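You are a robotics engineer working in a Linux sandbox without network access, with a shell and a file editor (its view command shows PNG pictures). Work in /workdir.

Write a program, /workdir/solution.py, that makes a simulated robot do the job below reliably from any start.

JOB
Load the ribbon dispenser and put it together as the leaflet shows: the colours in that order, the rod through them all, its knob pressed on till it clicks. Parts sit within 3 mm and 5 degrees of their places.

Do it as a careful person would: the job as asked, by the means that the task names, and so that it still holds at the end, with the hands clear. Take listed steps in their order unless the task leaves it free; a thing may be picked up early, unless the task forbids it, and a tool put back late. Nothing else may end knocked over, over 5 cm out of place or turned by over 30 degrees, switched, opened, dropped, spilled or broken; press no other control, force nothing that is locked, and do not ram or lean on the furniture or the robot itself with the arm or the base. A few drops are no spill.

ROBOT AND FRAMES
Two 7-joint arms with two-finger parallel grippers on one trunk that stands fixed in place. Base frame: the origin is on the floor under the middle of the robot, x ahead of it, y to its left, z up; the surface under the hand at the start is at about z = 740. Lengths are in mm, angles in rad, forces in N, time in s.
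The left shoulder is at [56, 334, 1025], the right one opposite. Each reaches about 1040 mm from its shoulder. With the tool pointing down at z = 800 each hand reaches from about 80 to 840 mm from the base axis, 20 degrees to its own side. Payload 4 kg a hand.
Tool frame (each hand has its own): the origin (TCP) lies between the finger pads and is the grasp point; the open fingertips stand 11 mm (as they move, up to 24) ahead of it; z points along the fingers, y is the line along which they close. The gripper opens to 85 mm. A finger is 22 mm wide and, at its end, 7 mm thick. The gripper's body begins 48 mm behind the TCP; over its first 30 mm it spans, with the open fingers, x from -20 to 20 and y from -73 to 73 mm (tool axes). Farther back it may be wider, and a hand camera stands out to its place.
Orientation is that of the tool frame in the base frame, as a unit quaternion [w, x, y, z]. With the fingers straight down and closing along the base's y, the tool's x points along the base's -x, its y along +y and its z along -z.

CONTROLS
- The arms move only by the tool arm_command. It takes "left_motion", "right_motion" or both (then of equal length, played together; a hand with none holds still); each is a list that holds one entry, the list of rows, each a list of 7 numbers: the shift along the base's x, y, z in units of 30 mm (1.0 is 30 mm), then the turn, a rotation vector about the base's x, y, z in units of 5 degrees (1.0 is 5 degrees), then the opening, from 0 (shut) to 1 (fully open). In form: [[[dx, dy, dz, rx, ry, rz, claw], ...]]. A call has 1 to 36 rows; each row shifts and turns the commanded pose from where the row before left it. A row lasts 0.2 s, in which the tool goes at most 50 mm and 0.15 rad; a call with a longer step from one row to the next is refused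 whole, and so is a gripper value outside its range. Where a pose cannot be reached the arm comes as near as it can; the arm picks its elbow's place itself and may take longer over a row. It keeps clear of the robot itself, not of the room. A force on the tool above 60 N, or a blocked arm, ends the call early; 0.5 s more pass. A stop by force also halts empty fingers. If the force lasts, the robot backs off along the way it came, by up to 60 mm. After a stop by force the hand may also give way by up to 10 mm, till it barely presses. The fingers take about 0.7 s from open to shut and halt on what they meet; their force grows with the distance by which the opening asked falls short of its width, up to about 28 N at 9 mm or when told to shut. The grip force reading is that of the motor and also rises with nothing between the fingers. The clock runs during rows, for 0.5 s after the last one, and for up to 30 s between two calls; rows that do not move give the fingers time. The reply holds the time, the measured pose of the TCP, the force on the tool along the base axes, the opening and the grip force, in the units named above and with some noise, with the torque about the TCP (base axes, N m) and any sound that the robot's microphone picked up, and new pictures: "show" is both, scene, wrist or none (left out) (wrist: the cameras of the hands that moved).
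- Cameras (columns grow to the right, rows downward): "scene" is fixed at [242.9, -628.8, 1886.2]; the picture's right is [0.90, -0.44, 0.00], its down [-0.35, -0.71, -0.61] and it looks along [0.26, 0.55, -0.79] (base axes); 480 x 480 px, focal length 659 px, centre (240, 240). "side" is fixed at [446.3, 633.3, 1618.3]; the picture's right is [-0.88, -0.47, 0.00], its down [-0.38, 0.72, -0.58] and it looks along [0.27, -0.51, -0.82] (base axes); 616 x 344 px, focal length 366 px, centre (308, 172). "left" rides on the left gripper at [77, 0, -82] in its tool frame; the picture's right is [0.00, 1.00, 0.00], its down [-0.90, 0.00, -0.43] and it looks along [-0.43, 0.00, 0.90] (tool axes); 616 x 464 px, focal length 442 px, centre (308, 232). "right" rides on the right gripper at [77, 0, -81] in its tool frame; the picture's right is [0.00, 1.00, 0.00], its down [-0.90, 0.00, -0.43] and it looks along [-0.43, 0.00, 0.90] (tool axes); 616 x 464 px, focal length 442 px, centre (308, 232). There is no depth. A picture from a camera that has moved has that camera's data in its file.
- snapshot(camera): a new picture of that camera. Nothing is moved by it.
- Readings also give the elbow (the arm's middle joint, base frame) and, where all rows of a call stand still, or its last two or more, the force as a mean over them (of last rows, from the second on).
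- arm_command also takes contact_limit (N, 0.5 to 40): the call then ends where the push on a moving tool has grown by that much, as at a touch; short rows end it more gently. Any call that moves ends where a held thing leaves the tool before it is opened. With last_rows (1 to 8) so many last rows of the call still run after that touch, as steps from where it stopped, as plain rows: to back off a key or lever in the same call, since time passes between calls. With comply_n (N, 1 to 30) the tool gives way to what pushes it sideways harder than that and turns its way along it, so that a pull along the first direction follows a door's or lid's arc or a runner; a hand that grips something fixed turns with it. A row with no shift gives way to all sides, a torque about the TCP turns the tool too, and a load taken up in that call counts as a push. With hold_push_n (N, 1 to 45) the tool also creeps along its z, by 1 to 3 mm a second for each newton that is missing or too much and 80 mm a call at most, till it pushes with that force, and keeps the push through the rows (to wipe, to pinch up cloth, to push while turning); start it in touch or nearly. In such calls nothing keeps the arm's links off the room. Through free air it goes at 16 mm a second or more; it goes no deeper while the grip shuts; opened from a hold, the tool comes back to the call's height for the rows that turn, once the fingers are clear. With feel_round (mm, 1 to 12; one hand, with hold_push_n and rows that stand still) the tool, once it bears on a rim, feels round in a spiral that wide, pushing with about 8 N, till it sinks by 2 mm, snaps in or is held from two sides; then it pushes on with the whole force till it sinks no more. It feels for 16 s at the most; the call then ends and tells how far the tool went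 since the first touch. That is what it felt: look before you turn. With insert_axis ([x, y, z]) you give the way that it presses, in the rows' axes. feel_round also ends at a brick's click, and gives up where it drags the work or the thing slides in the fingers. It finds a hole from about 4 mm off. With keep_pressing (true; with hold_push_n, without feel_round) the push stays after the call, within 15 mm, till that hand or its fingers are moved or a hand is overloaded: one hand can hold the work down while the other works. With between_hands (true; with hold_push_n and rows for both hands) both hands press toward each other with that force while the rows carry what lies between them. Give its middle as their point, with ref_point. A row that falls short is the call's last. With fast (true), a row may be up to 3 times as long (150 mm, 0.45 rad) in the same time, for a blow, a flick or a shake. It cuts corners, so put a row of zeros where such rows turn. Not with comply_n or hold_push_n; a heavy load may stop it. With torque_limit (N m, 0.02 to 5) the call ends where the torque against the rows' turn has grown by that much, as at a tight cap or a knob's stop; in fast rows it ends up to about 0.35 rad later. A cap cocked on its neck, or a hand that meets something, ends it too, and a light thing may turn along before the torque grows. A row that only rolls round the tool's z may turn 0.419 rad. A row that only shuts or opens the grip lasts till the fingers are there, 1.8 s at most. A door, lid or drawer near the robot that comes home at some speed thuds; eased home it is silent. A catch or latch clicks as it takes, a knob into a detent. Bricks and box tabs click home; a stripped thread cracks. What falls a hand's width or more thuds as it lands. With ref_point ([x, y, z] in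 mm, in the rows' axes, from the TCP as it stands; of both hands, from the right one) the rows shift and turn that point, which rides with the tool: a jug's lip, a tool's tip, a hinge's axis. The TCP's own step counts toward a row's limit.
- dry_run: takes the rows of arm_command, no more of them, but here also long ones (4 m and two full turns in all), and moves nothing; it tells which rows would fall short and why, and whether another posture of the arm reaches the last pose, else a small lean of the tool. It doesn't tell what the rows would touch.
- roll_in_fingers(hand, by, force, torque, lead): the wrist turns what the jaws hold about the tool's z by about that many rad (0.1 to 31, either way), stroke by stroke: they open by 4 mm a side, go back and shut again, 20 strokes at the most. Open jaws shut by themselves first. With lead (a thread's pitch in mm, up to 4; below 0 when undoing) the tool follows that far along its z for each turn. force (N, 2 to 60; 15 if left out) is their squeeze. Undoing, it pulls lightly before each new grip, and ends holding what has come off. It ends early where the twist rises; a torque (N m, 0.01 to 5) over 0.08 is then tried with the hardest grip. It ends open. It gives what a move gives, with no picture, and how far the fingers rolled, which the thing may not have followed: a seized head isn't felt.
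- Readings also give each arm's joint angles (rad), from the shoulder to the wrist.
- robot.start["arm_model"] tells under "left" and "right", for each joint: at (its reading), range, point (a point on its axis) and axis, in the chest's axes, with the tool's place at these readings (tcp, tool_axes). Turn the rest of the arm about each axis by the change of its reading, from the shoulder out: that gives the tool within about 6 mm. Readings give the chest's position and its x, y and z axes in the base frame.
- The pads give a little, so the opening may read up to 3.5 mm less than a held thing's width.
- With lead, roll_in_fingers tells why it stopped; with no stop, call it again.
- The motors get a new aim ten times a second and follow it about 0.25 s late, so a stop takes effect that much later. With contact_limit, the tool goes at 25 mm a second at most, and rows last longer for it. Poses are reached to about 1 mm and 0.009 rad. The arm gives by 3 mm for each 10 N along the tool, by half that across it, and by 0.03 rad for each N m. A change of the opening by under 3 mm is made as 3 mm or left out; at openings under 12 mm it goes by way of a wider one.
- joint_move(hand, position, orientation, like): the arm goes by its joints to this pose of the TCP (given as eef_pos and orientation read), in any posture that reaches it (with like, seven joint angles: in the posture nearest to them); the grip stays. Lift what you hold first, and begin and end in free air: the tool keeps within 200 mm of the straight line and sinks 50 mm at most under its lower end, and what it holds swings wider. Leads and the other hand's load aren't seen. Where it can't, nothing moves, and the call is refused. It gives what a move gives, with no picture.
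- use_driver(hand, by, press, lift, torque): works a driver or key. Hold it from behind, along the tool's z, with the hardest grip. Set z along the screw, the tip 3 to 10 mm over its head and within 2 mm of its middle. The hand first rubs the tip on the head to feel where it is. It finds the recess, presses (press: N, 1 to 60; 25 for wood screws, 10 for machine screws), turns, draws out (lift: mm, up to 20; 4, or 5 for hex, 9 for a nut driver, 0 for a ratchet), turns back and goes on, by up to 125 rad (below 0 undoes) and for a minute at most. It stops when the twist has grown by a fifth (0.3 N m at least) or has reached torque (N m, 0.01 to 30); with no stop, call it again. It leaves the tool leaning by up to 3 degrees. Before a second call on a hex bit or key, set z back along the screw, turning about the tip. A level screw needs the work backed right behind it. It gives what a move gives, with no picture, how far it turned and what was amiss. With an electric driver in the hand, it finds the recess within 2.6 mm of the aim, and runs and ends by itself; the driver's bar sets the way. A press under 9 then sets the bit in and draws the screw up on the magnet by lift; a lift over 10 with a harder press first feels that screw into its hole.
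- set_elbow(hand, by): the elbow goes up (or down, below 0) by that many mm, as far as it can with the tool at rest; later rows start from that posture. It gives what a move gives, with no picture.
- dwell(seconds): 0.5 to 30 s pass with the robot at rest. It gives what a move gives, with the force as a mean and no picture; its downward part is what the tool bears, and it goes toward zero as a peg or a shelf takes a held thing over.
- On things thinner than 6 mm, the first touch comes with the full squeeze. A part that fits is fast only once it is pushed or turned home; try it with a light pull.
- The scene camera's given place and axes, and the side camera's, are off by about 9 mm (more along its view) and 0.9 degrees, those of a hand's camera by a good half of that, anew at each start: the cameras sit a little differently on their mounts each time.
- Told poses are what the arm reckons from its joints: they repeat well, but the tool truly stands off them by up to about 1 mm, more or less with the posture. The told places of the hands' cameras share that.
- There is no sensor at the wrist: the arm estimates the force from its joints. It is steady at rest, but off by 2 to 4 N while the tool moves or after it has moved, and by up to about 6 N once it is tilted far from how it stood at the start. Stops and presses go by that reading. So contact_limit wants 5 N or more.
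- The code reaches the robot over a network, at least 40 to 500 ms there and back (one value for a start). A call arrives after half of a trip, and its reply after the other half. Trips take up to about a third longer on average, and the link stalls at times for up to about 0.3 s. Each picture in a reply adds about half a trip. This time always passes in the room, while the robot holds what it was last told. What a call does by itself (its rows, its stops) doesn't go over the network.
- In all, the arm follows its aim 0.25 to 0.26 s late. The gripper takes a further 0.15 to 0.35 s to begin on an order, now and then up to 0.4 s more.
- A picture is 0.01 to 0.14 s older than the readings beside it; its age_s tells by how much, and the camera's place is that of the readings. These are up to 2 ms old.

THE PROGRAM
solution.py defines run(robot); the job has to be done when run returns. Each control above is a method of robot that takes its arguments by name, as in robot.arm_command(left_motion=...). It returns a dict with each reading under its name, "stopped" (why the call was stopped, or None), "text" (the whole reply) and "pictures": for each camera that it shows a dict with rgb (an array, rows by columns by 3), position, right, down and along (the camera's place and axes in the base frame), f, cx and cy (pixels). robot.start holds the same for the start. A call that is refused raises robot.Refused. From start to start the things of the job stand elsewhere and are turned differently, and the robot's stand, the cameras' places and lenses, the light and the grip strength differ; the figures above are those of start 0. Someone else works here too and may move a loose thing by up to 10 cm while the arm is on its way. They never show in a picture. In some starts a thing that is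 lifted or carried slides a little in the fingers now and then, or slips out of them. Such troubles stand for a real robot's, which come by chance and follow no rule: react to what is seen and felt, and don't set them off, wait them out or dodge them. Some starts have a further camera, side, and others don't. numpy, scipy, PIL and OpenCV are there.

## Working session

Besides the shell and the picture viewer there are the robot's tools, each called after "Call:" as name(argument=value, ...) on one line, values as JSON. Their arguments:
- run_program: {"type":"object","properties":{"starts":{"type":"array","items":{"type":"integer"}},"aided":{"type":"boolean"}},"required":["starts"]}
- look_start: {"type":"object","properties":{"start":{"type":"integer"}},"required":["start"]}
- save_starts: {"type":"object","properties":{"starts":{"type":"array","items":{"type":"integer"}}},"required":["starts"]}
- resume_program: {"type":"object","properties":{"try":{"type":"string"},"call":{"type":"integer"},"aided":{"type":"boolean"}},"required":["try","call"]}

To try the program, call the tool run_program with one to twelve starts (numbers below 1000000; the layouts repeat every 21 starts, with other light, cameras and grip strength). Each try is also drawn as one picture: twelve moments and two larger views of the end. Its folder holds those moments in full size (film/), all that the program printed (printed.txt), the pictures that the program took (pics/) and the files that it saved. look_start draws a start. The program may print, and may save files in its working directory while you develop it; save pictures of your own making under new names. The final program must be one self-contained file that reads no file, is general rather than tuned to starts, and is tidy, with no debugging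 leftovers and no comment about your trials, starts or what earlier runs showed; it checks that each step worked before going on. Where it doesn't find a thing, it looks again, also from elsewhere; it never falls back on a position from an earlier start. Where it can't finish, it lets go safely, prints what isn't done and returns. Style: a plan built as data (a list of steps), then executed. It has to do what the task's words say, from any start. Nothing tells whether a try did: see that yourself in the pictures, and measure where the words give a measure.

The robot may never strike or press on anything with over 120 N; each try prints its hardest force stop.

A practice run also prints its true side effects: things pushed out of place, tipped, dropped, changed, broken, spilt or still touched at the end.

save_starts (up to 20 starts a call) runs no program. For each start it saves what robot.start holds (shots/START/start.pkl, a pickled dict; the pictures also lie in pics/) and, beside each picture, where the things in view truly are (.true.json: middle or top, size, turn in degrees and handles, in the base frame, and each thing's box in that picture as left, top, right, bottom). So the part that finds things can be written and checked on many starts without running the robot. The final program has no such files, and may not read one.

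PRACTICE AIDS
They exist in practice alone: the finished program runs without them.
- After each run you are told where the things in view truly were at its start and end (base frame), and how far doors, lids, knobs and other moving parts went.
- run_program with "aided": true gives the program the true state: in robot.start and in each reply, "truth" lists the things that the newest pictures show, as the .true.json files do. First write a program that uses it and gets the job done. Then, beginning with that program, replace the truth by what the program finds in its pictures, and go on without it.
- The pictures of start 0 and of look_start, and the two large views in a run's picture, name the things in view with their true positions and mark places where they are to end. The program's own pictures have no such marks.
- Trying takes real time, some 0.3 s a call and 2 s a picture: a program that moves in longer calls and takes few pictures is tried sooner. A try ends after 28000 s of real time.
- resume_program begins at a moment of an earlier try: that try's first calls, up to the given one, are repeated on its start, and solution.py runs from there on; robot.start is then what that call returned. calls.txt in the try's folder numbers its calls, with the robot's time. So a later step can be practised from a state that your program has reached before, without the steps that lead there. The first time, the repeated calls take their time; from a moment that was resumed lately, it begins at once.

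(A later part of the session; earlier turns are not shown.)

```bash
cd /workdir; cat src/e_parts.py; sed -n 1,330p src/f_job.py
```

```text
# ---------------------------------------------------------------- the parts

HUES = {"red": 4, "orange": 33, "yellow": 50, "green": 112, "blue": 220, "purple": 280}  # the leaflet's order, from the left
ROUND = [turn(Y, angle) for angle in range(0, 360, 4)]
TWO_WAYS = [SAME, turn(Z, 180)]
MIRROR = np.diag([1, -1, 1, 1])
BLACK, WHITE, WOOD = ((0, 0, 0), (360, 0.24, 0.62)), ((0, 0, 0.5), (360, 0.3, 9)), ((25, 0.12, 0.4), (52, 0.7, 9))


@dataclass(eq=False)
class Part(Body):
    name: str = ""
    holder: "Part" = None                           # what it stands on at first
    home: np.ndarray = None                         # its place there
    seat: np.ndarray = None                         # its place in the frame
    on: "Part" = None                               # the holder or the frame, while it is in one of those places
    rests: list = (SAME,)                           # the ways to lay it down
    spins: list = (SAME,)                           # the turns that leave it as it is
    play: tuple = ((9, 3), (30, 10), (180, 30))     # how far it may lie askew after a fall, see tumbles
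    leans: list = (SAME,)                           # the tilts that it may have in its holder
    twists: list = (SAME,)                          # the turns that it can make by rolling between the pads
    grips: list = ()                                # poses of the tool in its axes, the best first
    spare_grips: list = ()                          # good enough for laying it out the right way round
    presses: list = ()                              # poses of the shut fingers for drawing it over the table
    handed: bool = False                            # whether the right hand's grips are their mirror images
    widths: tuple = 0                               # between the pads, as they close along its x, y or z
    margin: float = 16                              # how much wider they open on the way to it
    hue: float = None                               # of a reel
    tint: tuple = WOOD                              # of another part: the least and the most hue, saturation and value

    @property
    def berth(self):
        """Its place on what it is on."""
        return self.home if self.on is self.holder else self.seat

    def width(self, grip):
        return np.broadcast_to(self.widths, 3)[abs(grip[:3, 1]).argmax()]

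    def is_edge_grip(self, grip):
        return self.width(grip) > np.ravel(self.widths)[0]

    def has_colour(self, hue, saturation, value):
        if self.hue is None:
            return np.all([(least <= x) & (x <= most) for x, least, most in zip((hue, saturation, value), *self.tint)], axis=0)
        return (saturation > 0.3) & (hue_gap(hue, self.hue) <= np.min([hue_gap(hue, other) for other in HUES.values()], axis=0))


def make_reel(colour, pocket, rack):
    return Part(reel_shape(), name=f"{colour} reel", hue=HUES[colour], holder=rack, home=STANDS[pocket],
                seat=shift(0, PITCH * (2.5 - pocket), AXLE + 1), widths=57.4, margin=12.6,
                rests=[shift(REEL_RADIUS * Z), shift(9.2 * Z) @ turn(X, 90)], play=((90, 10), (60, 10), (0, 1)),
                spins=[way @ spin for way in TWO_WAYS for spin in ROUND], grips=[aim((0, 0, 0), 90, 0, 8)],
                spare_grips=[aim((0, 0, 0), 90, 0, 8), aim((0, 6, 0), 90, -35, 12.7)])


def make_plate(height, notch, below_top, **traits):
    """It is gripped by its faces, or by its edges where it lies flat."""
    def by_faces(y, lean):
        return aim((0, y, height - below_top), 90, lean, 25)

    def by_edges(roll, y, yaw):
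        return lying @ turn(Y, roll) @ aim((0, y, -2.7 - height * abs(roll) / 115), yaw, 0, fingertip(height))

    lying = shift(0, 0, height / 2) @ turn(Y, 90)
    shape, teeth = plate_shape(height, notch), (0, PITCH, -PITCH, 2 * PITCH, -2 * PITCH, 98, -98)
    over = about(shift(height / 2 * Z), turn(Y, 180))
    spare = [*starmap(by_faces, product(teeth, (0, 20))), *starmap(by_edges, product((0, 15, -15), teeth, (90, -90)))]
    rests = [shift(-place(tilt, shape.corners)[:, 2].min() * Z) @ tilt for tilt in (SAME, turn(Y, -90), turn(Y, -150))]
    return Part(shape, widths=(4, 0, height), handed=True, rests=rests[:3 if notch else 2],
                leans=[turn(Y, angle) for angle in steps(3, 1)],
                spins=TWO_WAYS if notch else [*TWO_WAYS, *(over @ way for way in TWO_WAYS)],
                grips=[*starmap(by_faces, product(teeth[:3], (0, -10, -20))), by_edges(0, -2 * PITCH, -90)],
                presses=[lying @ aim((0, y, 2), yaw, 0, fingertip(0)) for y, yaw in product(teeth[:5], (0, 180))],
                spare_grips=spare + [over @ by_faces(y, 0) for y in teeth], **traits)


def make_parts():
    """All the things of the job, the big ones posed where the search for them begins."""
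    board = Part(board_shape(), flat(680, -270, TABLE), name="board")
    rack = Part(rack_shape(), flat(670, 350, TABLE), name="rack", widths=27,
                grips=[STANDS[1] @ aim((0, 0, -27.3), 0, 0, 23.5)])
    frame = Part(frame_shape(), flat(680, 50, TABLE), name="frame", widths=14.4, margin=10.6,
                 grips=[aim((0, 0, 15 + 8 * np.sin(np.radians(lean))), 0, lean, 24) for lean in range(4, 40, 4)])
    parts = [
        board, rack, frame, *[make_reel(colour, pocket, rack) for pocket, colour in enumerate(HUES)],
        Part(rod_shape(), name="rod", holder=board, home=shift(-54.5, -111, 24.5), seat=shift(0, -HALF_LENGTH, AXLE),
             rests=[shift(0, 0, 11) @ turn(X, -1.5)], play=((6, 2), (25, 5), (0, 1)), spins=ROUND, widths=21.6,
             grips=[aim((0, -10, 0), -90, -35, 16, -4), aim((0, -10, 0), -90, -25, 20, -3)],
             spare_grips=[aim((0, -10, 0), 90 * side, lean, 20) for lean in (0, -25) for side in SIDES]),
        Part(knob_shape(), name="knob", tint=BLACK, holder=board, home=shift(-105.3, -10.3, 19),
             seat=shift(0, HALF_LENGTH + 1, AXLE), widths=21.6, margin=14.4,
             spins=ROUND, play=((180, 15), (90, 15), (0, 1)),
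             rests=[shift(0, 0, 11), turn(X, 90), shift(0, 0, 20) @ turn(X, -90)], grips=[aim((0, 10, 0), 90, -16, 19, -8)],
             spare_grips=[aim((0, 10 + out * side, 0), 90 * side, lean, depth)
                          for out, lean, depth in ((0, 0, 18), (4, -35, 20)) for side in SIDES]),
        make_plate(GUIDE_HEIGHT, 8, 14, name="guide", tint=WHITE, holder=board, home=shift(-5, 0, 8.3), seat=shift(-GROOVE, 0, FLOOR)),
        make_plate(PANEL_HEIGHT, 0, 16, name="panel", holder=rack, home=shift(99.3, 0, 8), seat=shift(GROOVE, 0, FLOOR)),
        Part(lid_shape(), name="lid", holder=board, home=shift(77.7, 0, 20), seat=shift(0, 0, WALL_TOP), spins=TWO_WAYS,
             grips=[aim((0, 0, 22.5), 0, lean, 12) for lean in range(8, 44, 4)], widths=21.6, margin=18.4,
             spare_grips=[aim((0, 0, 22.5), yaw, lean, 14) for lean in (0, 20, -20, 40) for yaw in (0, 45, -45, 90)],
             twists=[turn(Z, angle) for angle in steps(24, 2)], play=((9, 3), (20, 10), (40, 10))),
    ]
    for part in parts:
        part.on = part.holder
    return {part.name: part for part in parts}


# ---------------------------------------------------------------- the job

STATIONS = [np.array((x, y)) for x in (680, 450, 860) for y in (-480, -240, 50, 330, 560)]   # between them they show the table
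TILES, WITHIN_TILE = grid(140, 140), grid(70, 4)                                        # between them they cover a view
FREE = 2            # a hindrance of this depth may be no more than the error of a fit
OVER_REELS = 56     # fingertips at a groove stay this high, clear of the reels


class Job:
    def __init__(self, robot):
        self.left, self.right = self.hands = Hand(robot, "left"), Hand(robot, "right")
        self.parts = parts = make_parts()
        self.board, self.rack, self.frame = parts["board"], parts["rack"], parts["frame"]
        self.reels = [part for part in parts.values() if part.hue is not None]
        self.lost = None        # the part to look for before going on
        self.bench = None       # where the frame is to stand for the work
        self.spare = None       # a free spot behind it
        self.rack_home = None   # where the rack stood before it was drawn near
        self.failures = []      # the tool's poses at which picking up or laying down failed, since it last worked
        self.clicked = False    # whether the knob has latched

    # ---- looking

    def settle(self):
        """Let the parts follow what they are on."""
        for part in self.parts.values():
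            if part.on:
                part.pose = part.on.pose @ part.berth

    def screens(self, part, pose=None):
        """The things that may stand in the way of a look at this one, where it is or at the pose."""
        self.settle()
        pose = part.pose if pose is None else pose
        return [other for other in self.parts.values() if other is not part and distance(other.pose, pose) < 300]

    def depths(self, part, points):
        """How deep each point lies in or under the table and the things other than the part."""
        middle = points.mean(0)
        covers = [2000 * other.cover(points, middle + 2000 * Z) for other in self.screens(part, shift(middle))]
        return np.max([TABLE - points[:, 2], *covers], axis=0)

    def use(self, hand):
        """Give one hand the room to work."""
        other = self.other(hand)
        if distance(other.tool, other.rest) > 20:
            other.travel(other.rest)
        return hand

    def other(self, hand):
        return self.left if hand is self.right else self.right

    def eye_near(self, spot):
        """The empty hand that is nearer to the spot."""
        return self.use(min(self.hands, key=lambda hand: (bool(hand.load), -hand.side * spot[1])))

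    def overviews(self, part):
        """Spots with a view of each: first where the part was last seen, then all over the table."""
        last = part.pose[:2, 3].copy()
        for spot in [last, *sorted(STATIONS, key=lambda station: np.linalg.norm(station - last))]:
            with suppress(Trouble):
                yield spot, self.eye_near(spot).look_at((*spot, TABLE), 420)

    def find_base(self, base):
        """Search for the frame or a holder, along with what is on it."""
        laden = Body(Shape())
        laden.shape.include(base.shape, 0 * X)
        for part in self.parts.values():
            if part.on is base:
                laden.shape.include(part.shape, part.berth[:3, 3])
        yaws = heading(base.pose) + steps(70, 2)
        for spot, view in self.overviews(base):
            poses = [flat(*(spot + tile[:2]), TABLE, yaw) for tile, yaw in product(TILES, yaws)]
            if fit_best([view], laden, search([view], laden.shape, poses, WITHIN_TILE, 4), RESTING, needed=0.55):
                base.pose = flat(*laden.pose[:2, 3], TABLE, heading(laden.pose))
                self.settle()
                return view
        raise Trouble("is nowhere to be seen", base)

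    def is_likely(self, part, trial, views):
        """Whether a trial fit puts the part where its colour shows, it has room, and something bears it on both sides."""
        points = place(trial.pose, part.shape.points)
        borne = part.shape.points[self.depths(part, points - 10 * Z) > 0, 1] - part.shape.middle[1]
        return (any(part.has_colour(*colour_of(view, trial, self.screens(part, trial.pose))) for view in views)
                and np.mean(self.depths(part, points) > 6) < 0.15 and any(borne < 15) and any(borne > -15))

    def make_out(self, part, views, pose, shifts, needed):
        """Fit a part that may lie askew near the pose; tells whether some likely fit is good enough."""
        poses, measure = tumbles(part.shape, pose, part.play), with_colour(views, part.has_colour)
        trials = [Body(part.shape, guess) for guess in [pose, *search(views, part.shape, poses, shifts, 14, 5, measure)]]
        for trial in trials:
            fit(views, trial, LOOSE, self.screens(part, trial.pose))
        likely = [trial for trial in trials if trial.match >= needed and self.is_likely(part, trial, views)]
        if likely:
            best = max(likely, key=lambda trial: trial.seen * (trial.match - 0.4))
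            part.pose, part.match = best.pose, best.match
            across, _, up = part.pose[2, :3]
            if abs(up) < 0.14 * abs(across):    # the pictures tell little of a slight roll
                part.pose = part.pose @ about(shift(part.shape.middle), turn(Y, -np.degrees(np.arctan(up / across))))
            part.level_pivot()
        return bool(likely)

    def confirm(self, part):
        """Whether two closer views show the part at about its pose; then it takes the pose that they show."""
        middle = place(part.pose, part.shape.middle)
        with suppress(Trouble):
            views = self.eye_near(middle).look_twice(middle, (44, 8), 45)
            self.see_frame(views)
            track(views, part, LOOSE, self.screens(part), span=24, rise=40, needed=0.3)
            return self.make_out(part, views, part.pose, grid(7, 2.3, 7), 0.6)
        return False

    def sightings(self, part):
        """Poses that the part may have, each with its match: where it was, in its places, and lying anywhere."""
        known = [part.pose, part.holder.pose @ part.home, self.frame.pose @ part.seat]
        yaws = heading(part.pose) + steps(180, min(12, part.turn_step(5)))
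        for spot, view in self.overviews(part):
            poses = known + [flat(*(spot + tile[:2]), TABLE + 4, yaw) @ rest for tile, yaw, rest in product(TILES, yaws, part.rests)]
            for pose in search([view], part.shape, poses, WITHIN_TILE, 4, 40, with_colour([view], part.has_colour)):
                nearer = 30 * unit(view.camera[:3, 3] - pose[:3, 3])
                if self.make_out(part, [view], pose, np.vstack([grid(36, 4), grid(36, 4) + nearer]), 0.5) and self.confirm(part):
                    yield part.pose, part.match

    def find_part(self, part):
        """Search for a loose part till a sighting leaves no doubt, or else take the best one."""
        at_home, part.on = part.on is part.holder, None
        if at_home:
            self.find_base(part.holder)
        best = part.pose, 0
        for sighting in self.sightings(part):
            best = max(best, sighting, key=lambda each: each[1])
            if best[1] > 0.74:
                break
        part.pose, match = best
        if not match:
            raise Trouble("is nowhere to be seen", part)
        part.level_pivot()
        self.note_seat(part)

    def see_frame(self, views):
        """Refit the frame on the table.  Two views also tell its height as that camera has it."""
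        frame = self.frame
        frame.pose = flat(*frame.pose[:2, 3], TABLE, heading(frame.pose))
        found = track(views[:1], frame, RESTING, self.screens(frame))
        if found and views[1:]:
            fit(views, frame, slack(4, 0.01), self.screens(frame))
        return found

    def need_frame(self, views):
        if not self.see_frame(views):
            raise Trouble("is not where it was", self.frame)

    def see_load(self, hand, views, freedom=HELD):
        """Refit the held part, which may have slid in the fingers."""
        part = hand.load
        part.pose = hand.tool @ hand.hold
        screens = [Body(finger_solids(round(hand.width)), hand.tool), *self.screens(part)]
        if not any(track(views, part, freedom, screens, span, swing, 5 * (len(views) - 1), part.twists, match)
                   for span, swing, match in ((12, 4, 0.7), (20, 30, 0.55))):
            raise Trouble("is not in the fingers as it should be", part)
        hand.note_hold()

    def watch(self, hand, eye=None):
        """Refit the frame and the part that is held near it."""
        views = [(eye or hand).view()]
        self.need_frame(views)
        self.see_load(hand, views)

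    def sight(self, hand, point):
        """Refit the frame and the held part from two places of the other hand's camera, around a point in the frame."""
        views = self.other(hand).look_twice(place(self.frame.pose, point))
        self.need_frame(views)
        self.see_load(hand, views, SIGHTED)

    def note_seat(self, part):
        """Note, and tell, whether the part as last seen sits in its place in the frame."""
        errors = [inv(self.frame.pose @ part.seat) @ part.pose @ spin for spin in part.spins]
        sits = any(np.linalg.norm(place(error - SAME, part.shape.ends), axis=1).max() < 2.8
                   and np.linalg.norm(rotation(error)) < 4.5 for error in errors)
        part.on = self.frame if sits and (self.clicked or part.name != "knob") else None
        return bool(part.on)

    def check(self, part, views, freedom=LOOSE):
        """Make sure that the part sits in its place in the frame."""
        self.need_frame(views)
        part.pose, part.pivot = self.frame.pose @ part.seat, SAME
        if not (track(views, part, freedom, self.screens(part), span=4, swing=2, needed=0.5) and self.note_seat(part)):
            raise Trouble("does not sit in its place", part)

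    # ---- handling

    def hindrance(self, part, tool, width):
        """How deep the hand would dip into the table or another thing at this grip; more if it has failed before."""
        points = place(tool, np.vstack([hand_points(width), hand_points(width + part.margin)]))
        failures = sum(distance(tool, pose) < 8 and np.linalg.norm(rotation(inv(tool) @ pose)) < 12 for pose in self.failures)
        return max(self.depths(part, points).max(), FREE) + 10 * failures

    def choose_grip(self, part, hands, grips, moved=SAME):
        """The least hindrance, and the hand, pose of the part and grip that have it, of those from above and within reach."""
        poses = sorted((moved @ part.pose @ spin for spin in part.spins), key=lambda pose: -round(pose[2, 2], 3))
        best = np.inf, None, None, None
        for pose, grip, hand in product(poses, grips, hands):
            if part.handed and hand is self.right:
                grip = MIRROR @ grip @ MIRROR
            tool = pose @ grip
            if best[0] > FREE and not hand.load and hand.comes_down_to(tool):
                best = min(best, (self.hindrance(part, tool, part.width(grip)), hand, pose, grip), key=lambda choice: choice[0])
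        return best

    def pick(self, part, hands, grips=None):
        """Look at the part from just above, grip it and give the hand that has it."""
        for hand in hands:
            if hand.load is part:
                return hand
        _, hand, pose, grip = self.choose_grip(part, hands, grips or part.grips)
        if not hand:
            raise Trouble("cannot be gripped where it lies", part)
        if self.other(hand).load is not part:
            self.use(hand)
        width = part.width(grip)
        self.failures.append(pose @ grip)
        hand.travel(backed(pose @ grip, HOVER), opening=width + part.margin)
        view, seen = hand.view(), Body(part.shape, pose)
        seen.level_pivot()
        if not track([view], seen, RESTING, self.screens(part), ways=part.leans if part.on else [SAME], needed=0.45):
            raise Trouble("is not where it was", part)
        part.on, part.pose, goal = None, seen.pose, seen.pose @ grip
        plunge = shift(0, 0, 9 * part.is_edge_grip(grip))
        if hand.move(backed(goal, 50), goal @ plunge, pace=8, contact_limit=8):
            if (inv(goal) @ hand.tool)[2, 3] < -4:
                raise Trouble("is not free to be gripped", part)
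            hand.move(hand.aim @ shift(0, 0, fingertip(hand.claw) - fingertip(width)))
        hand.take(part, grip)
        hand.makeshift = grips is part.spare_grips
        self.failures.clear()
        return hand

    def lay_out(self, part):
        """Take a part as it comes and lay it on the mat, turned so that it can be taken as it needs to be."""
        hand = self.pick(part, self.hands[::-1], part.spare_grips)
        self.lay_down(hand)
        if not track([hand.view()], part, RESTING, span=25):
            raise Trouble("is not on the mat", part)

    def way_out(self, part, hand, start, press):
        """The shortest clear way over the table to where the pressed part can be gripped; None if there is none."""
        def is_clear(pose):
            core = place(pose, 0.85 * part.shape.points + 0.15 * part.shape.middle) + Z
            return hand.reaches(pose @ press) and max(self.hindrance(part, pose @ press, 0), *self.depths(part, core)) <= FREE

        ways = [turn(Z, heading(start) + angle)[:3, 1] for angle in range(0, 360, 15)]
        for length in range(20, 240, 20):
            ways = [way for way in ways if is_clear(shift(length * way) @ start)]
            for way in ways:
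                if self.choose_grip(part, self.hands, part.grips, shift(length * way))[0] <= FREE:
                    return shift((length + 8) * way)
        return None

    def drag_clear(self, part):
        """Press on a plate that lies hemmed in and draw it into the open; tells whether there was a way to."""
        _, hand, pose, press = self.choose_grip(part, self.hands, part.presses)
        way = hand and self.way_out(part, hand, pose, press)
        if way is None:
            return False
        self.use(hand).travel(backed(pose @ press, 25), opening=0)
        hand.move(shift(-6 * Z) @ pose @ press, pace=4, contact_limit=7)
        hand.move(way @ hand.aim, pace=6, hold_push_n=8)
        hand.move(shift(HOVER * Z) @ hand.aim)
        part.pose = way @ part.pose
        return True

    def fetch(self, part, *hands):
        """Take a part by a grip that suits its place in the frame, by way of the mat if it lies wrong for that."""
        holders = [hand for hand in self.hands if hand.load is part]
        lies_wrong = any(hand.makeshift for hand in holders)
        if not (holders or part.on):
            proper, spare = self.choose_grip(part, hands, part.grips)[0], self.choose_grip(part, self.hands, part.spare_grips)[0]
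            dragged = min(proper, spare) > FREE and self.drag_clear(part)
            lies_wrong = not dragged and proper > spare + FREE
        if lies_wrong:
            self.lay_out(part)
        return self.pick(part, hands)

    def hand_over(self, giver):
        """Tilt a plate that is held by its edges toward the other hand, which takes it by its faces."""
        tilted = shift(self.spare[0, 3] + 80, 0, TABLE + 150) @ turn(X, -45 * giver.side) @ UPRIGHT
        self.carry(self.use(giver), tilted @ giver.hold, TABLE + 110)
        taker = self.pick(giver.load, [self.other(giver)], giver.load.grips[:1])
        giver.release()
        giver.move(giver.aim @ shift(-HOVER * Z))
        taker.note_hold()
        return self.use(taker)

    def choose_rest(self, hand):
        """A pose for the held part on the mat: free and within reach, the hand upright, as near as can be to the spare spot."""
        part, choices = hand.load, []
        for rest, x, y, yaw in product(part.rests, (0, 60), steps(60, 60), steps(180, 30)):
            goal = self.spare @ flat(x, y, 0, yaw) @ shift(place(rest, part.shape.middle) * [-1, -1, 0]) @ rest
            tool = goal @ inv(hand.hold)
            if hand.comes_down_to(tool):
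                hindrance = self.hindrance(part, tool, hand.width) + max(self.depths(part, place(goal, part.shape.points)).max(), FREE)
                choices.append((hindrance + 40 * tool[2, 2] + (x + abs(y) + abs(yaw)) / 60, goal))
        if not choices:
            raise Trouble("cannot be laid down", part)
        return min(choices, key=lambda choice: choice[0])[1]

    def lay_down(self, hand):
        """Set the held part on the free spot of the mat, and ease the fingers off it."""
        part = hand.load
        goal = self.choose_rest(hand)
        self.failures.append(goal @ inv(hand.hold))
        self.carry(hand, shift(12 * Z) @ goal, goal[2, 3] + 100)
        self.put(hand, shift(-1.5 * Z) @ goal)
        hand.move(opening=hand.width + 4, pause=5, pressing=True)
        self.leave(hand)
        self.failures.clear()
        part.pose = goal
        part.level_pivot()

    def carry(self, hand, goal, height):
        """Bring the held part to the goal, lifted so that its origin passes at the height."""
        back, pose = inv(hand.hold), hand.load.pose
        hand.move(raised(pose, height) @ back, pace=15)
        hand.move(raised(goal, height) @ back, goal @ back, pace=30)

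    def line_up(self, hand, goal, point=None):
        """Hold the part at a pose in the frame, going by its own camera, or by the other one around the point."""
        for _ in range(3):
            if point is None:
                self.watch(hand)
            else:
```

```bash
cd /workdir; sed -n 331,700p src/f_job.py; cat src/g_plan.py; cat build.py devhook.py x.py; cat L C
```

```text
                self.sight(hand, point)
            before = hand.aim
            hand.move(self.frame.pose @ goal @ inv(hand.hold), pace=10)
            if distance(before, hand.aim) < 5 and np.linalg.norm(rotation(inv(before) @ hand.aim)) < 1.5:
                return

    def put(self, hand, goal, pace=4):
        """Move the held part to the goal, or till it touches; gives what is left of the way."""
        hand.move(goal @ inv(hand.hold), pace=pace, contact_limit=7)
        return distance(hand.load.pose, goal)

    def ease_in(self, hand, goal, eye=None):
        """Lower the held part to a pose in the frame.  Where it catches, sway it under a light push till it drops in.

        A long part that catches at one end tips in the fingers unfelt, so the eye looks at it.
        """
        part, frame = hand.load, self.frame
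        for size in (0, 3, 5, 7):
            self.put(hand, frame.pose @ goal)
            if size:
                pushed = shift(-Z) @ hand.aim
                ways = [side * size * axis for axis in frame.pose[:3, :2].T for side in (1, -1, 0)]
                hand.move(pushed, *[shift(way) @ pushed for way in ways], pace=1.5, pressing=True)
                self.put(hand, frame.pose @ goal)
            if eye:
                self.watch(hand, eye)
            if np.max(place(inv(frame.pose @ goal) @ part.pose, part.shape.ends)[:, 2]) < 3:
                return
        hand.move(shift(30 * Z) @ hand.aim, pace=8)
        raise Trouble("caught on the way down", part)

    def feel_in(self, hand, goal, run_up, offsets):
        """Bring the held part to a pose in the frame, with one offset after the other; tells whether it got there."""
        for offset in offsets:
            pose = self.frame.pose @ goal @ offset
            hand.move(pose @ shift(run_up) @ inv(hand.hold), pace=6)
            if self.put(hand, pose, pace=3) < 3.5:
                return True
        return False

    def leave(self, hand):
        hand.release()
        hand.move(shift(HOVER * Z) @ hand.aim)

    def draw_off(self, hand, goal, nose=0):
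        """If the held part's nose is at the frame's axle, draw it back to a pose in the frame; tells whether it was."""
        part = hand.load
        x, y, z = place(inv(self.frame.pose @ goal) @ part.pose, nose * Y) - nose * Y
        on_axle = np.hypot(x, z) < 8
        if on_axle:
            hand.move(shift(-y * part.pose[:3, 1]) @ hand.aim, pace=8)
        return on_axle

    def brace(self, hand, point, lean=-12, depth=17):
        """Set the side of the shut fingers against a point at the hand's own end of the frame."""
        goal = self.frame.pose @ aim(point, 90 * hand.side, lean, depth, -14)
        hand.travel(shift(20 * hand.side * self.frame.pose[:3, 1]) @ goal, opening=0)
        hand.move(goal, pace=5, contact_limit=10)

    def stand_off(self, hand):
        hand.move(shift(15 * hand.side * self.frame.pose[:3, 1]) @ hand.aim, contact_limit=20)
        hand.move(shift(HOVER * Z) @ hand.aim)

    # ---- getting ready

    def ready_hand(self, hand):
        hand.unwind()
        views = [hand.look_at((x + np.random.uniform(-30, 30), y * hand.side, TABLE), 420) for x, y in ((620, 220), (660, 380))]
        mount = find_mount(views)
        hand.travel(hand.rest)
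        if mount is None:
            raise Trouble(f"the {hand.name} camera does not show its fingers clearly")
        hand.mount = mount

    def survey(self):
        self.find_base(self.board)
        view = self.find_base(self.rack)
        hues = np.nan_to_num([colour_of(view, reel, self.reels)[0] for reel in self.reels], nan=170)
        homes, gaps = [reel.home for reel in self.reels], [hue_gap(hues, reel.hue) ** 2 for reel in self.reels]
        for reel, stand in zip(self.reels, linear_sum_assignment(gaps)[1]):
            reel.home = homes[stand]
        self.find_base(self.frame)
        rack_side = place(self.rack.pose, self.rack.shape.corners)[:, 1].min()
        board_side = place(self.board.pose, self.board.shape.corners)[:, 1].max()
        self.bench = flat(min(500, self.board.pose[0, 3] - 210), min(0, rack_side - 160), TABLE)
        self.spare = flat(self.bench[0, 3] + 120, min(20, (rack_side + board_side) / 2), TABLE)

    def fetch_frame(self):
        hand = self.pick(self.frame, self.hands)
        self.carry(hand, shift(8 * Z) @ self.bench, TABLE + 30)
        self.put(hand, shift(-3 * Z) @ self.bench)
        self.leave(hand)
        self.need_frame([self.eye_near(self.bench[:3, 3]).look_at(place(self.bench, 40 * Z), 260)])
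        if distance(self.frame.pose, self.bench) > 15:
            raise Trouble("the frame is not on the mat")

    # ---- the reels and the rod

    def load_reel(self, reel):
        hand = self.fetch(reel, self.left)
        above = shift(52 * Z) @ reel.seat
        self.carry(hand, self.frame.pose @ above, TABLE + PEG_TOP + REEL_RADIUS + 8)
        self.line_up(hand, above)
        self.ease_in(hand, shift(Z) @ reel.seat)
        self.leave(hand)
        self.check(reel, [hand.view()])

    def thread_rod(self, rod):
        height = TABLE + (56 if rod.on else 100)
        hand = self.fetch(rod, self.right)
        outside = shift(-(ROD_LENGTH + 22) * Y) @ rod.seat
        start = self.frame.pose @ outside
        if not self.draw_off(hand, outside, ROD_LENGTH):
            self.carry(hand, shift(rod.pose[0, 3] - start[0, 3], 0, 16) @ start, height)
            self.carry(hand, start, TABLE + 56)
        self.line_up(hand, outside, (0, -HALF_LENGTH, AXLE))
        self.brace(self.left, (0, HALF_LENGTH, AXLE + 22))
        through = all(map(self.feed_rod, (ROD_LENGTH + 4, 215, 125, 33))) and self.enter_far_wall()
        if through:
            self.feed_rod(-3)
            self.leave(hand)
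        else:
            self.draw_off(hand, outside, ROD_LENGTH)
        self.stand_off(self.left)
        if not through:
            raise Trouble("the rod caught on its way through")
        self.check(rod, [self.left.look_at(place(self.frame.pose, AXLE * Z), 290)], ON_AXLE)

    def feed_rod(self, out):
        """Slide the held rod on till so much of it is left outside; tells whether it got there."""
        hand, at_wall = self.right, (0, min(out, ROD_LENGTH), 0)
        way = place(self.frame.pose @ shift(0, -out, -0.4) @ hand.load.seat, at_wall) - place(hand.load.pose, at_wall)
        return not hand.move(shift(way) @ hand.aim, pace=4, contact_limit=8)

    def enter_far_wall(self):
        """Try for the far hole, with the rod's tip straight ahead and then a little to each side."""
        hand, hold = self.right, self.right.hold
        for axis in (0 * X, *Shape.spokes(Y, 6), *(1.8 * Shape.spokes(Y, 5))):
            hand.hold = hold @ turn(axis, 0.5)
            hand.move(self.frame.pose @ shift(-33 * Y) @ hand.load.seat @ inv(hand.hold), pace=4)
            if self.feed_rod(13):
                return True
        return False

    # ---- the knob

    def press_knob(self, knob):
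        frame, hand = self.frame, self.fetch(knob, self.left)
        self.draw_off(hand, shift(20 * Y) @ knob.seat)
        self.carry(hand, frame.pose @ shift(0, 10, 95) @ knob.seat, TABLE + 135)
        self.watch(hand)
        hand.move(*[frame.pose @ shift(0, 20, z) @ knob.seat @ inv(hand.hold) for z in (30, 0.5)], pace=12)
        self.brace(self.right, (0, -HALF_LENGTH - 20, AXLE))
        offsets = [shift(x, 0, z) for x, z in ((0, 0.5), (0, 3), (0, -2), (2.5, 0.5), (-2.5, 0.5))]
        if self.feel_in(hand, shift(Y) @ knob.seat, 17 * Y, offsets):
            self.squeeze()
            hand.release()
            if not self.clicked:
                self.stand_off(hand)
                self.brace(hand, (0, HALF_LENGTH + 22, AXLE), 0, 5)
                self.squeeze()
        for each in self.hands:
            self.stand_off(each)
        if not self.clicked:
            raise Trouble("did not click", knob)
        self.check(knob, [hand.look_at(place(frame.pose, (0, HALF_LENGTH, AXLE)), 240)], ON_AXLE)

    def close_hands(self, ways):
        """Move both hands at once, each toward the other by its way."""
        moves = {hand: -way * hand.side * self.frame.pose[:3, 1] for hand, way in zip(self.hands, ways)}
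        count = int(np.abs(ways).max() // 2) + 1
        rows = {f"{hand.name}_motion": [[[*move / count / 30, 0, 0, 0, 0]] * count + [[0] * 7] * 2] for hand, move in moves.items()}
        reply = self.left.robot.arm_command(**rows, show="none")
        for hand, move in moves.items():
            hand.reply = reply
            hand.aim = hand.tool if reply["stopped"] else shift(move) @ hand.aim
        return reply

    def squeeze(self):
        """Press the rod and its knob together between the hands, harder and harder till it clicks."""
        along, gap = self.frame.pose[:3, 1], np.inf
        for _ in range(22):
            reply = self.close_hands((2, 2))
            self.clicked = any(sound in reply["text"] for sound in ("snap", "click"))
            push, last, gap = self.left.read("wrist_force") @ along, gap, distance(self.left.tool, self.right.tool)
            if self.clicked or reply["stopped"] or push > 44 or (push > 12 and last - gap > 3):
                break
        self.close_hands([hand.side * (hand.aim - hand.tool)[:3, 3] @ along for hand in self.hands])

    # ---- the plates and the lid

    def slot_plate(self, plate):
        hand = self.fetch(plate, *self.hands[::1 if plate.holder is self.rack else -1])
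        if hand.width > plate.widths[0]:
            hand = self.hand_over(hand)
        eye, over = self.other(hand), shift((WALL_TOP - FLOOR) * Z) @ plate.seat
        self.carry(hand, self.frame.pose @ shift(15 * Z) @ over, TABLE + PEG_TOP + 12)
        self.line_up(hand, shift(15 * Z) @ over, (plate.seat[0, 3], 150 * eye.side, WALL_TOP))
        self.ease_in(hand, shift(-7 * Z) @ over, eye)
        tips = place(plate.seat @ inv(hand.hold), [(11 * side, 0, 25) for side in SIDES])[:, 2].min()
        self.put(hand, self.frame.pose @ shift(max(OVER_REELS - tips, 1) * Z) @ plate.seat)
        hand.move(opening=12, pause=5, pressing=True)
        hand.forget_load()
        hand.move(shift(HOVER * Z) @ hand.aim, pace=15)
        self.check(plate, [eye.view()], IN_GROOVES)

    def slide_rack(self, goal):
        """Draw the rack over the table by one of its empty stands."""
        rack = self.rack
        hand = self.pick(rack, [self.left])
        hand.move(shift((goal - rack.pose)[:3, 3] * [1, 1, 0]) @ hand.aim, pace=8)
        self.leave(hand)
        view = hand.look_at(rack.pose[:3, 3], 380)
        if not track([view], rack, RESTING, self.screens(rack)) or distance(rack.pose, goal) > 12:
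            raise Trouble("did not follow the hand", rack)
        rack.pose = flat(*rack.pose[:2, 3], TABLE, heading(rack.pose))
        self.settle()

    def draw_rack_near(self):
        panel = self.parts["panel"]
        if self.rack_home is None:
            self.rack_home = self.rack.pose
        for way in range(0, 200, 10):
            if self.left.reaches(shift(-way, 0, HOVER) @ panel.pose @ panel.grips[0]):
                return way and self.slide_rack(shift(-(way + 40) * X) @ self.rack.pose)

    def put_rack_back(self):
        if distance(self.rack.pose, self.rack_home) > 8:
            self.slide_rack(self.rack_home)

    def put_lid_on(self, lid):
        hand = self.fetch(lid, self.right)
        above = shift(55 * Z) @ lid.seat
        self.carry(hand, self.frame.pose @ above, TABLE + PEG_TOP + 20)
        self.line_up(hand, above, (0, 170, WALL_TOP + 25))
        swings = [about(shift(PEG * Y), turn(Z, angle)) for angle in (0, 0.7, -0.7, 1.4, -1.4)]
        offsets = [*swings, *[shift(2.2 * way) @ swing for swing, way in product(swings[:3], (X, -X, Y, -Y))]]
        if not self.feel_in(hand, shift(-1.5 * Z) @ lid.seat, 13 * Z, offsets):
            hand.move(shift(30 * Z) @ hand.aim, pace=8)
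            raise Trouble("did not find the pegs", lid)
        self.leave(hand)
        self.check(lid, self.use(self.left).look_twice(place(self.frame.pose, (0, 30, WALL_TOP)), (-8, 44)), SIGHTED)

    # ---- after a trouble, and at the end

    def lift_hands(self):
        for hand in self.hands:
            if not hand.load:
                hand.move(raised(hand.aim, CLEAR), pressing=True)

    def recover(self, let_go):
        """Look for what was lost, and bring the frame back to the mat if it has strayed while empty."""
        part, frame = self.lost, self.frame
        self.lift_hands()
        for hand in self.hands:
            if let_go and part and hand.load is part:
                self.lay_down(self.use(hand))
        if part and not any(hand.load is part for hand in self.hands):
            find = self.find_part if part.holder else self.find_base
            find(part)
        self.lost = None
        if part is frame and self.bench is not None and not any(reel.on is frame for reel in self.reels):
            if distance(frame.pose, self.bench) > 15 or abs(heading(frame.pose)) > 6:
                self.fetch_frame()

    def finish(self):
        """Set down whatever is still held, and take the hands clear."""
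        self.lift_hands()
        for hand in self.hands:
            if hand.load in (self.frame, self.rack):
                self.leave(hand)
            elif hand.load:
                self.lay_down(self.use(hand))
        for hand in self.hands:
            hand.travel(hand.rest)


# ---------------------------------------------------------------- the plan

TRIES = 8


def make_plan(job):
    """What to do, in order: a name, the method that does and checks it, and what that works on."""
    parts = job.parts
    return [
        ("ready the right hand", job.ready_hand, job.right),
        ("ready the left hand", job.ready_hand, job.left),
        ("find the parts", job.survey),
        ("stand the frame on the mat", job.fetch_frame),
        *[(f"load the {reel.name}", job.load_reel, reel) for reel in job.reels],
        ("thread the rod", job.thread_rod, parts["rod"]),
        ("lay the knob on the mat", job.lay_out, parts["knob"]),
        ("press the knob on", job.press_knob, parts["knob"]),
        ("slot in the guide", job.slot_plate, parts["guide"]),
        ("draw the rack within reach", job.draw_rack_near),
        ("slot in the back panel", job.slot_plate, parts["panel"]),
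        ("put the rack back", job.put_rack_back),
        ("put the lid on", job.put_lid_on, parts["lid"]),
        ("take the hands clear", job.finish),
    ]


def attempt(robot, job, name, action, *things):
    """Do a step, over again where it goes wrong; tells whether it got done."""
    for tried in range(TRIES):
        try:
            if tried:
                job.recover(let_go=tried % 2 == 0)
            if not any(isinstance(thing, Part) and thing.on is job.frame for thing in things):
                action(*things)
            return True
        except Trouble as trouble:
            print(f"{name}: {trouble}")
            job.lost = trouble.part or job.lost
        except robot.Refused as refusal:
            print(f"{name}: {refusal}")
    return False


def run(robot):
    job = Job(robot)
    plan = make_plan(job)
    for index, step in enumerate(plan):
        if not attempt(robot, job, *step):
            attempt(robot, job, *plan[-1])
            print("Not done:", "; ".join(name for name, *_ in plan[index:-1]))
            return
    print("The dispenser is loaded and put together.")
"""build.py [final] | [dev] [resume RUN STEP] [stop STEP]"""
import sys,glob,pickle,zlib,base64
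a=sys.argv[1:]
s=''.join(open(f).read() for f in sorted(glob.glob('/workdir/src/*.py')))
if 'final' not in a:
    s+=open('/workdir/devhook.py').read()
    if 'resume' in a:
        run,step=a[a.index('resume')+1:][:2]
        st=[v for k,v in pickle.load(open('/workdir/runs/%s/dev.pkl'%run,'rb'))['states'].items() if step in k][0]
        if 'as' in a: st=(a[a.index('as')+1],*st[1:])
        s+='RESUME=%r\n'%base64.b64encode(zlib.compress(pickle.dumps(st))).decode(); print('resume',run,'call',st[1],st[0])
    if 'stop' in a: s+='STOP=%r\n'%a[a.index('stop')+1]
    if 'extra' in a: s+=open('/workdir/'+a[a.index('extra')+1]).read()
compile(s,'solution.py','exec'); open('/workdir/solution.py','w').write(s); print(len(s.split('\n')),'lines')


# ================= development hook (not part of the final program)
import time as _t, pickle as _p, traceback as _tb, zlib as _z, base64 as _b
np.set_printoptions(suppress=True,linewidth=220,precision=2)
_NAMES={}; _LOG=[]; _N=dict(calls=0,pics=0,clock=0); _PICS=[]
def log(*a): _LOG.append(' '.join(str(x) for x in a))
class _Rec:
    def __init__(s,r): s.r=r; s.start=r.start; s.Refused=r.Refused
    def __getattr__(s,n):
        f=getattr(s.r,n)
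        def call(**k):
            r=f(**k); _N['calls']+=1
            if n=='snapshot':
                _N['pics']+=1
                if r.get('truth'): _N['truth']=r['truth']
                return r
            _N['clock']=r.get('clock',0)
            extra=[l for l in r['text'].split('\n') if not l.startswith(('left','right','chest','clock')) and l.strip() and not l.startswith('stops so')]
            for h in ('left','right'):
                if h+'_motion' in k or k.get('hand')==h:
                    rows=np.array(k[h+'_motion'][0]) if h+'_motion' in k else np.zeros((0,7))
                    log('    c%d t%.0f %s n%d d%s r%s'%(_N['calls'],_N['clock'],h[0],len(rows),(rows[:,:3].sum(0)*30).round(1),(rows[:,3:6].sum(0)*5).round(1)),'@',r[h+'_eef_pos'],'F',r[h+'_wrist_force'],'T',r[h+'_torque'],'o',r[h+'_opening'],'J',np.round(r[h+'_joint angles'],1)[[0,1,2,4,6]].tolist(),{a:b for a,b in k.items() if not a.endswith('motion') and a not in ('show','like','orientation','position','hand')} or '',[e[:150] for e in extra] or '')
            return r
        return call
_fit_best=fit_best
def fit_best(views,body,guesses,freedom,screens=(),needed=0.6,doubt=0):
    old=body.pose; ok=_fit_best(views,body,guesses,freedom,screens,needed,doubt); body.name=getattr(body,'name',None) or _NAMES.get(id(body.shape),'?')
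    d=inv(old)@body.pose if old is not None and body.pose is not None else SAME
    log('  fit p%d'%_N['pics'],getattr(body,'name','?'),'OK' if ok else 'FAIL','m%.2f n%d'%(body.match,body.seen),show(body.pose) if body.pose is not None else None,'moved',show(d))
    for v in views:
        if body.pose is not None: v.drawn=[b for b in getattr(v,'drawn',[]) if b[0] is not body]+[(body,body.pose,[Body(s.shape,s.pose) for s in screens])]
    return ok
_view=Hand.view; _last=[]
def _flush(keep=0):
    for n,v,rec in _last[:max(0,len(_last)-keep)]:
        im=v.raw[...,::-1].copy()
        for b,pose,scr in getattr(v,'drawn',[]):
            t=Trace(v,Body(b.shape,pose),[Body(b.shape,pose),*scr,*v.fingers],3)
            if len(t.points):
                gap,w,_=t.pull(v,pose,0.8)
                for p,g,ww in zip(t.start.round().astype(int),gap,w): im[p[1],p[0]]=(255,255,0) if abs(g)<1.2 and ww>0 else (255,0,255)
        cv2.imwrite('f%03d.jpg'%n,im,[cv2.IMWRITE_JPEG_QUALITY,95])
        rec['white']=v.white; _PICS.append((n,rec,v.opening,v.mount,[(getattr(b,'name','?'),pose) for b,pose,_ in getattr(v,'drawn',[])]))
    del _last[:max(0,len(_last)-keep)]
_View=View
class View(_View):
    def __init__(s,picture,*a): _View.__init__(s,picture,*a); s.opening,s.mount=a; s.raw=np.asarray(picture['rgb']); s.rec={k:x for k,x in picture.items() if k!='rgb'}
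def _v(self):
    _flush(1); v=_view(self); log('  view p%d'%_N['pics'],self.name[0],'bias',self.bias,'off aim',np.r_[(v.tool-self.aim)[:3,3],rotation(v.tool@inv(self.aim))]); _last.append((_N['pics'],v,v.rec)); return v
Hand.view=_v
def _state(job):
    parts={n:{k:v for k,v in p.__dict__.items() if k in ('pose','pivot','home')}|dict(on=p.on and p.on.name) for n,p in job.parts.items()}
    hands=[({k:v for k,v in h.__dict__.items() if k in ('aim','claw','bias','mount','whites','hold','width','makeshift')},h.load and h.load.name) for h in job.hands]
    return dict(parts=parts,hands=hands,lost=job.lost and job.lost.name,job={k:v for k,v in job.__dict__.items() if isinstance(v,(np.ndarray,float,int))})
def _restore(job,st):
    allp=job.parts
    for n,d in st['parts'].items(): allp[n].__dict__.update(d); allp[n].on=allp.get(d['on'])
    for h,(d,l) in zip(job.hands,st['hands']): h.__dict__.update(d); h.load=allp[l] if l else None
    job.__dict__.update(st['job']); job.lost=allp.get(st.get('lost'))
_make_plan=make_plan; _STATES={}; RESUME=None; STOP=None
def make_plan(job):
    plan=_make_plan(job); _NAMES.update({id(p.shape):p.name for p in job.parts.values()})
    if RESUME:
        name,calls,st=_p.loads(_z.decompress(_b.b64decode(RESUME))); _restore(job,st); _N['calls']=calls
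        plan=plan[[name.split('#')[0] in s[0] for s in plan].index(True):]
        if '#' in name: _N['recover']=True
    if STOP: plan=plan[:[STOP in s[0] for s in plan].index(True)+1]
    def wrap(name,f):
        def g(*a):
            log('== %s (call %d, t%.0f)'%(name,_N['calls'],_N['clock'])); _STATES.setdefault(name,(name,_N['calls'],_state(job))); _N['step']=name
            if _N.pop('recover',0): raise Trouble('resumed')
            try: return f(*a)
            except Trouble as e:
                log('!! TROUBLE',e); print('[p%d c%d]'%(_N['pics'],_N['calls']),end=' '); raise
        return g
    return [(s[0],wrap(s[0],s[1]),*s[2:]) for s in plan]
_mo=Job.make_out
def _mo2(job,part,views,pose,shifts,needed):
    ok=_mo(job,part,views,pose,shifts,needed); b=Body(part.shape,part.pose if ok else pose); fit(views,b,slack(0.01,0.01),job.screens(part,b.pose))
    log('  out p%d'%_N['pics'],part.name,'OK' if ok else 'FAIL','m%.2f n%d'%(b.match,b.seen),'mid',place(b.pose,b.shape.middle).round(),'z-row',b.pose[2,:3],'yaw %.0f'%heading(b.pose))
    for v in views:
        if ok: v.drawn=[x for x in getattr(v,'drawn',[]) if x[0] is not part]+[(part,part.pose,[])]
    return ok
Job.make_out=_mo2
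_recover=Job.recover
def _rc(job,let_go):
    name='%s#%d'%(_N['step'],_N['calls']); log('== recover',name); _STATES.setdefault(name,(name,_N['calls'],_state(job)))
    try: _recover(job,let_go)
    except Trouble as e: log('!! TROUBLE',e); print('[rec p%d c%d]'%(_N['pics'],_N['calls']),end=' '); raise
Job.recover=_rc
_run=run
def run(robot):
    t=_t.time()
    try: _run(_Rec(robot))
    except Exception as e: log(_tb.format_exc()); print('EXC',repr(e)[:200])
    finally:
        _flush(); open('log.txt','w').write('\n'.join(_LOG)); _p.dump(dict(states=_STATES,pics=_PICS),open('dev.pkl','wb'))
        print('calls %d pics %d clock %.0f real %.0f'%(_N['calls'],_N['pics'],_N['clock'],_t.time()-t))
def show(pose): return np.r_[pose[:3,3],rotation(pose)]

# forced drops for practice: DROPS={start-independent list}
DROPS=[]
_carry=Job.carry
def _c(job,hand,goal,height):
    part=hand.load
    for d in DROPS:
        if d[0] in part.name:
            d[2]-=1
            if d[2]>=0: continue
            DROPS.remove(d); share=d[1]
            back,pose=inv(hand.hold),part.pose
            poses=[hand.aim,*hand.path(hand.aim,raised(pose,height)@back,15)]; n=len(poses)
            poses+=hand.path(poses[-1],raised(goal,height)@back,30)
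            k=int(n*(1+share)) if share<0 else n+int(share*(len(poses)-n-1))
            rows=[np.r_[(b-a)[:3,3]/30,rotation(b@inv(a))/5,0 if i<k-2 else min(1,(hand.width+12)/85)].tolist() for i,(a,b) in enumerate(pairwise(poses[:k+2]))]
            hand.reply=hand.robot.arm_command(**{hand.name+'_motion':[rows[:36]]},show='none'); hand.aim=hand.tool; part.pose=hand.tool@hand.hold
            log('FORCED DROP',part.name,share); hand.claw=0
            raise Trouble('was dropped on purpose at %.2f'%share,hand.forget_load())
    return _carry(job,hand,goal,height)
Job.carry=_c
import random as _r
_run2=run
def run(robot):
    g=_r.Random(int(np.sum(np.asarray(robot.start['pictures']['scene']['rgb'],np.int64)))+1)
    for n in ['guide','guide','panel',g.choice(['frame',g.choice(list(HUES)),'rod','knob','lid'])]:
        DROPS.append([n,round(g.uniform(-0.6,1),2),g.choice((0,1)) if n=='knob' else 0])
    print('DROPS',DROPS)
    _run2(robot)
#!/bin/bash
# L run step [width]: log of a step, without views
sed -n "/== .*$2/,\$p" /workdir/runs/$1*/log.txt | awk 'NR>1&&/^(==|Traceback)/{exit}1' | grep -v '^  view' | sed -E 's/ +/ /g; s/ ?T \[[^]]*\]//; s/ J \[[^]]*\]//; s/\[ /[/g; s/ \]/]/g; s/r\[-?0\. -?0\. -?0\.\] //; s/contact_limit/cl/' | cut -c1-${3:-170}
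#!/bin/bash
# C run fromcall tocall [width]
awk -v a="c$2" -v b="c$3" '$1==a{p=1} p{print} $1==b{exit}' /workdir/runs/$1*/log.txt | grep -v '^  view' | sed -E 's/ +/ /g; s/ ?T \[[^]]*\]//; s/ J \[[^]]*\]//; s/\[ /[/g; s/ \]/]/g; s/r\[-?0\. -?0\. -?0\.\] //; s/contact_limit/cl/; s/ moved.*//; s/stopped in row/STOP/; s/\((left|right) hand\)//' | cut -c1-${4:-150}
```

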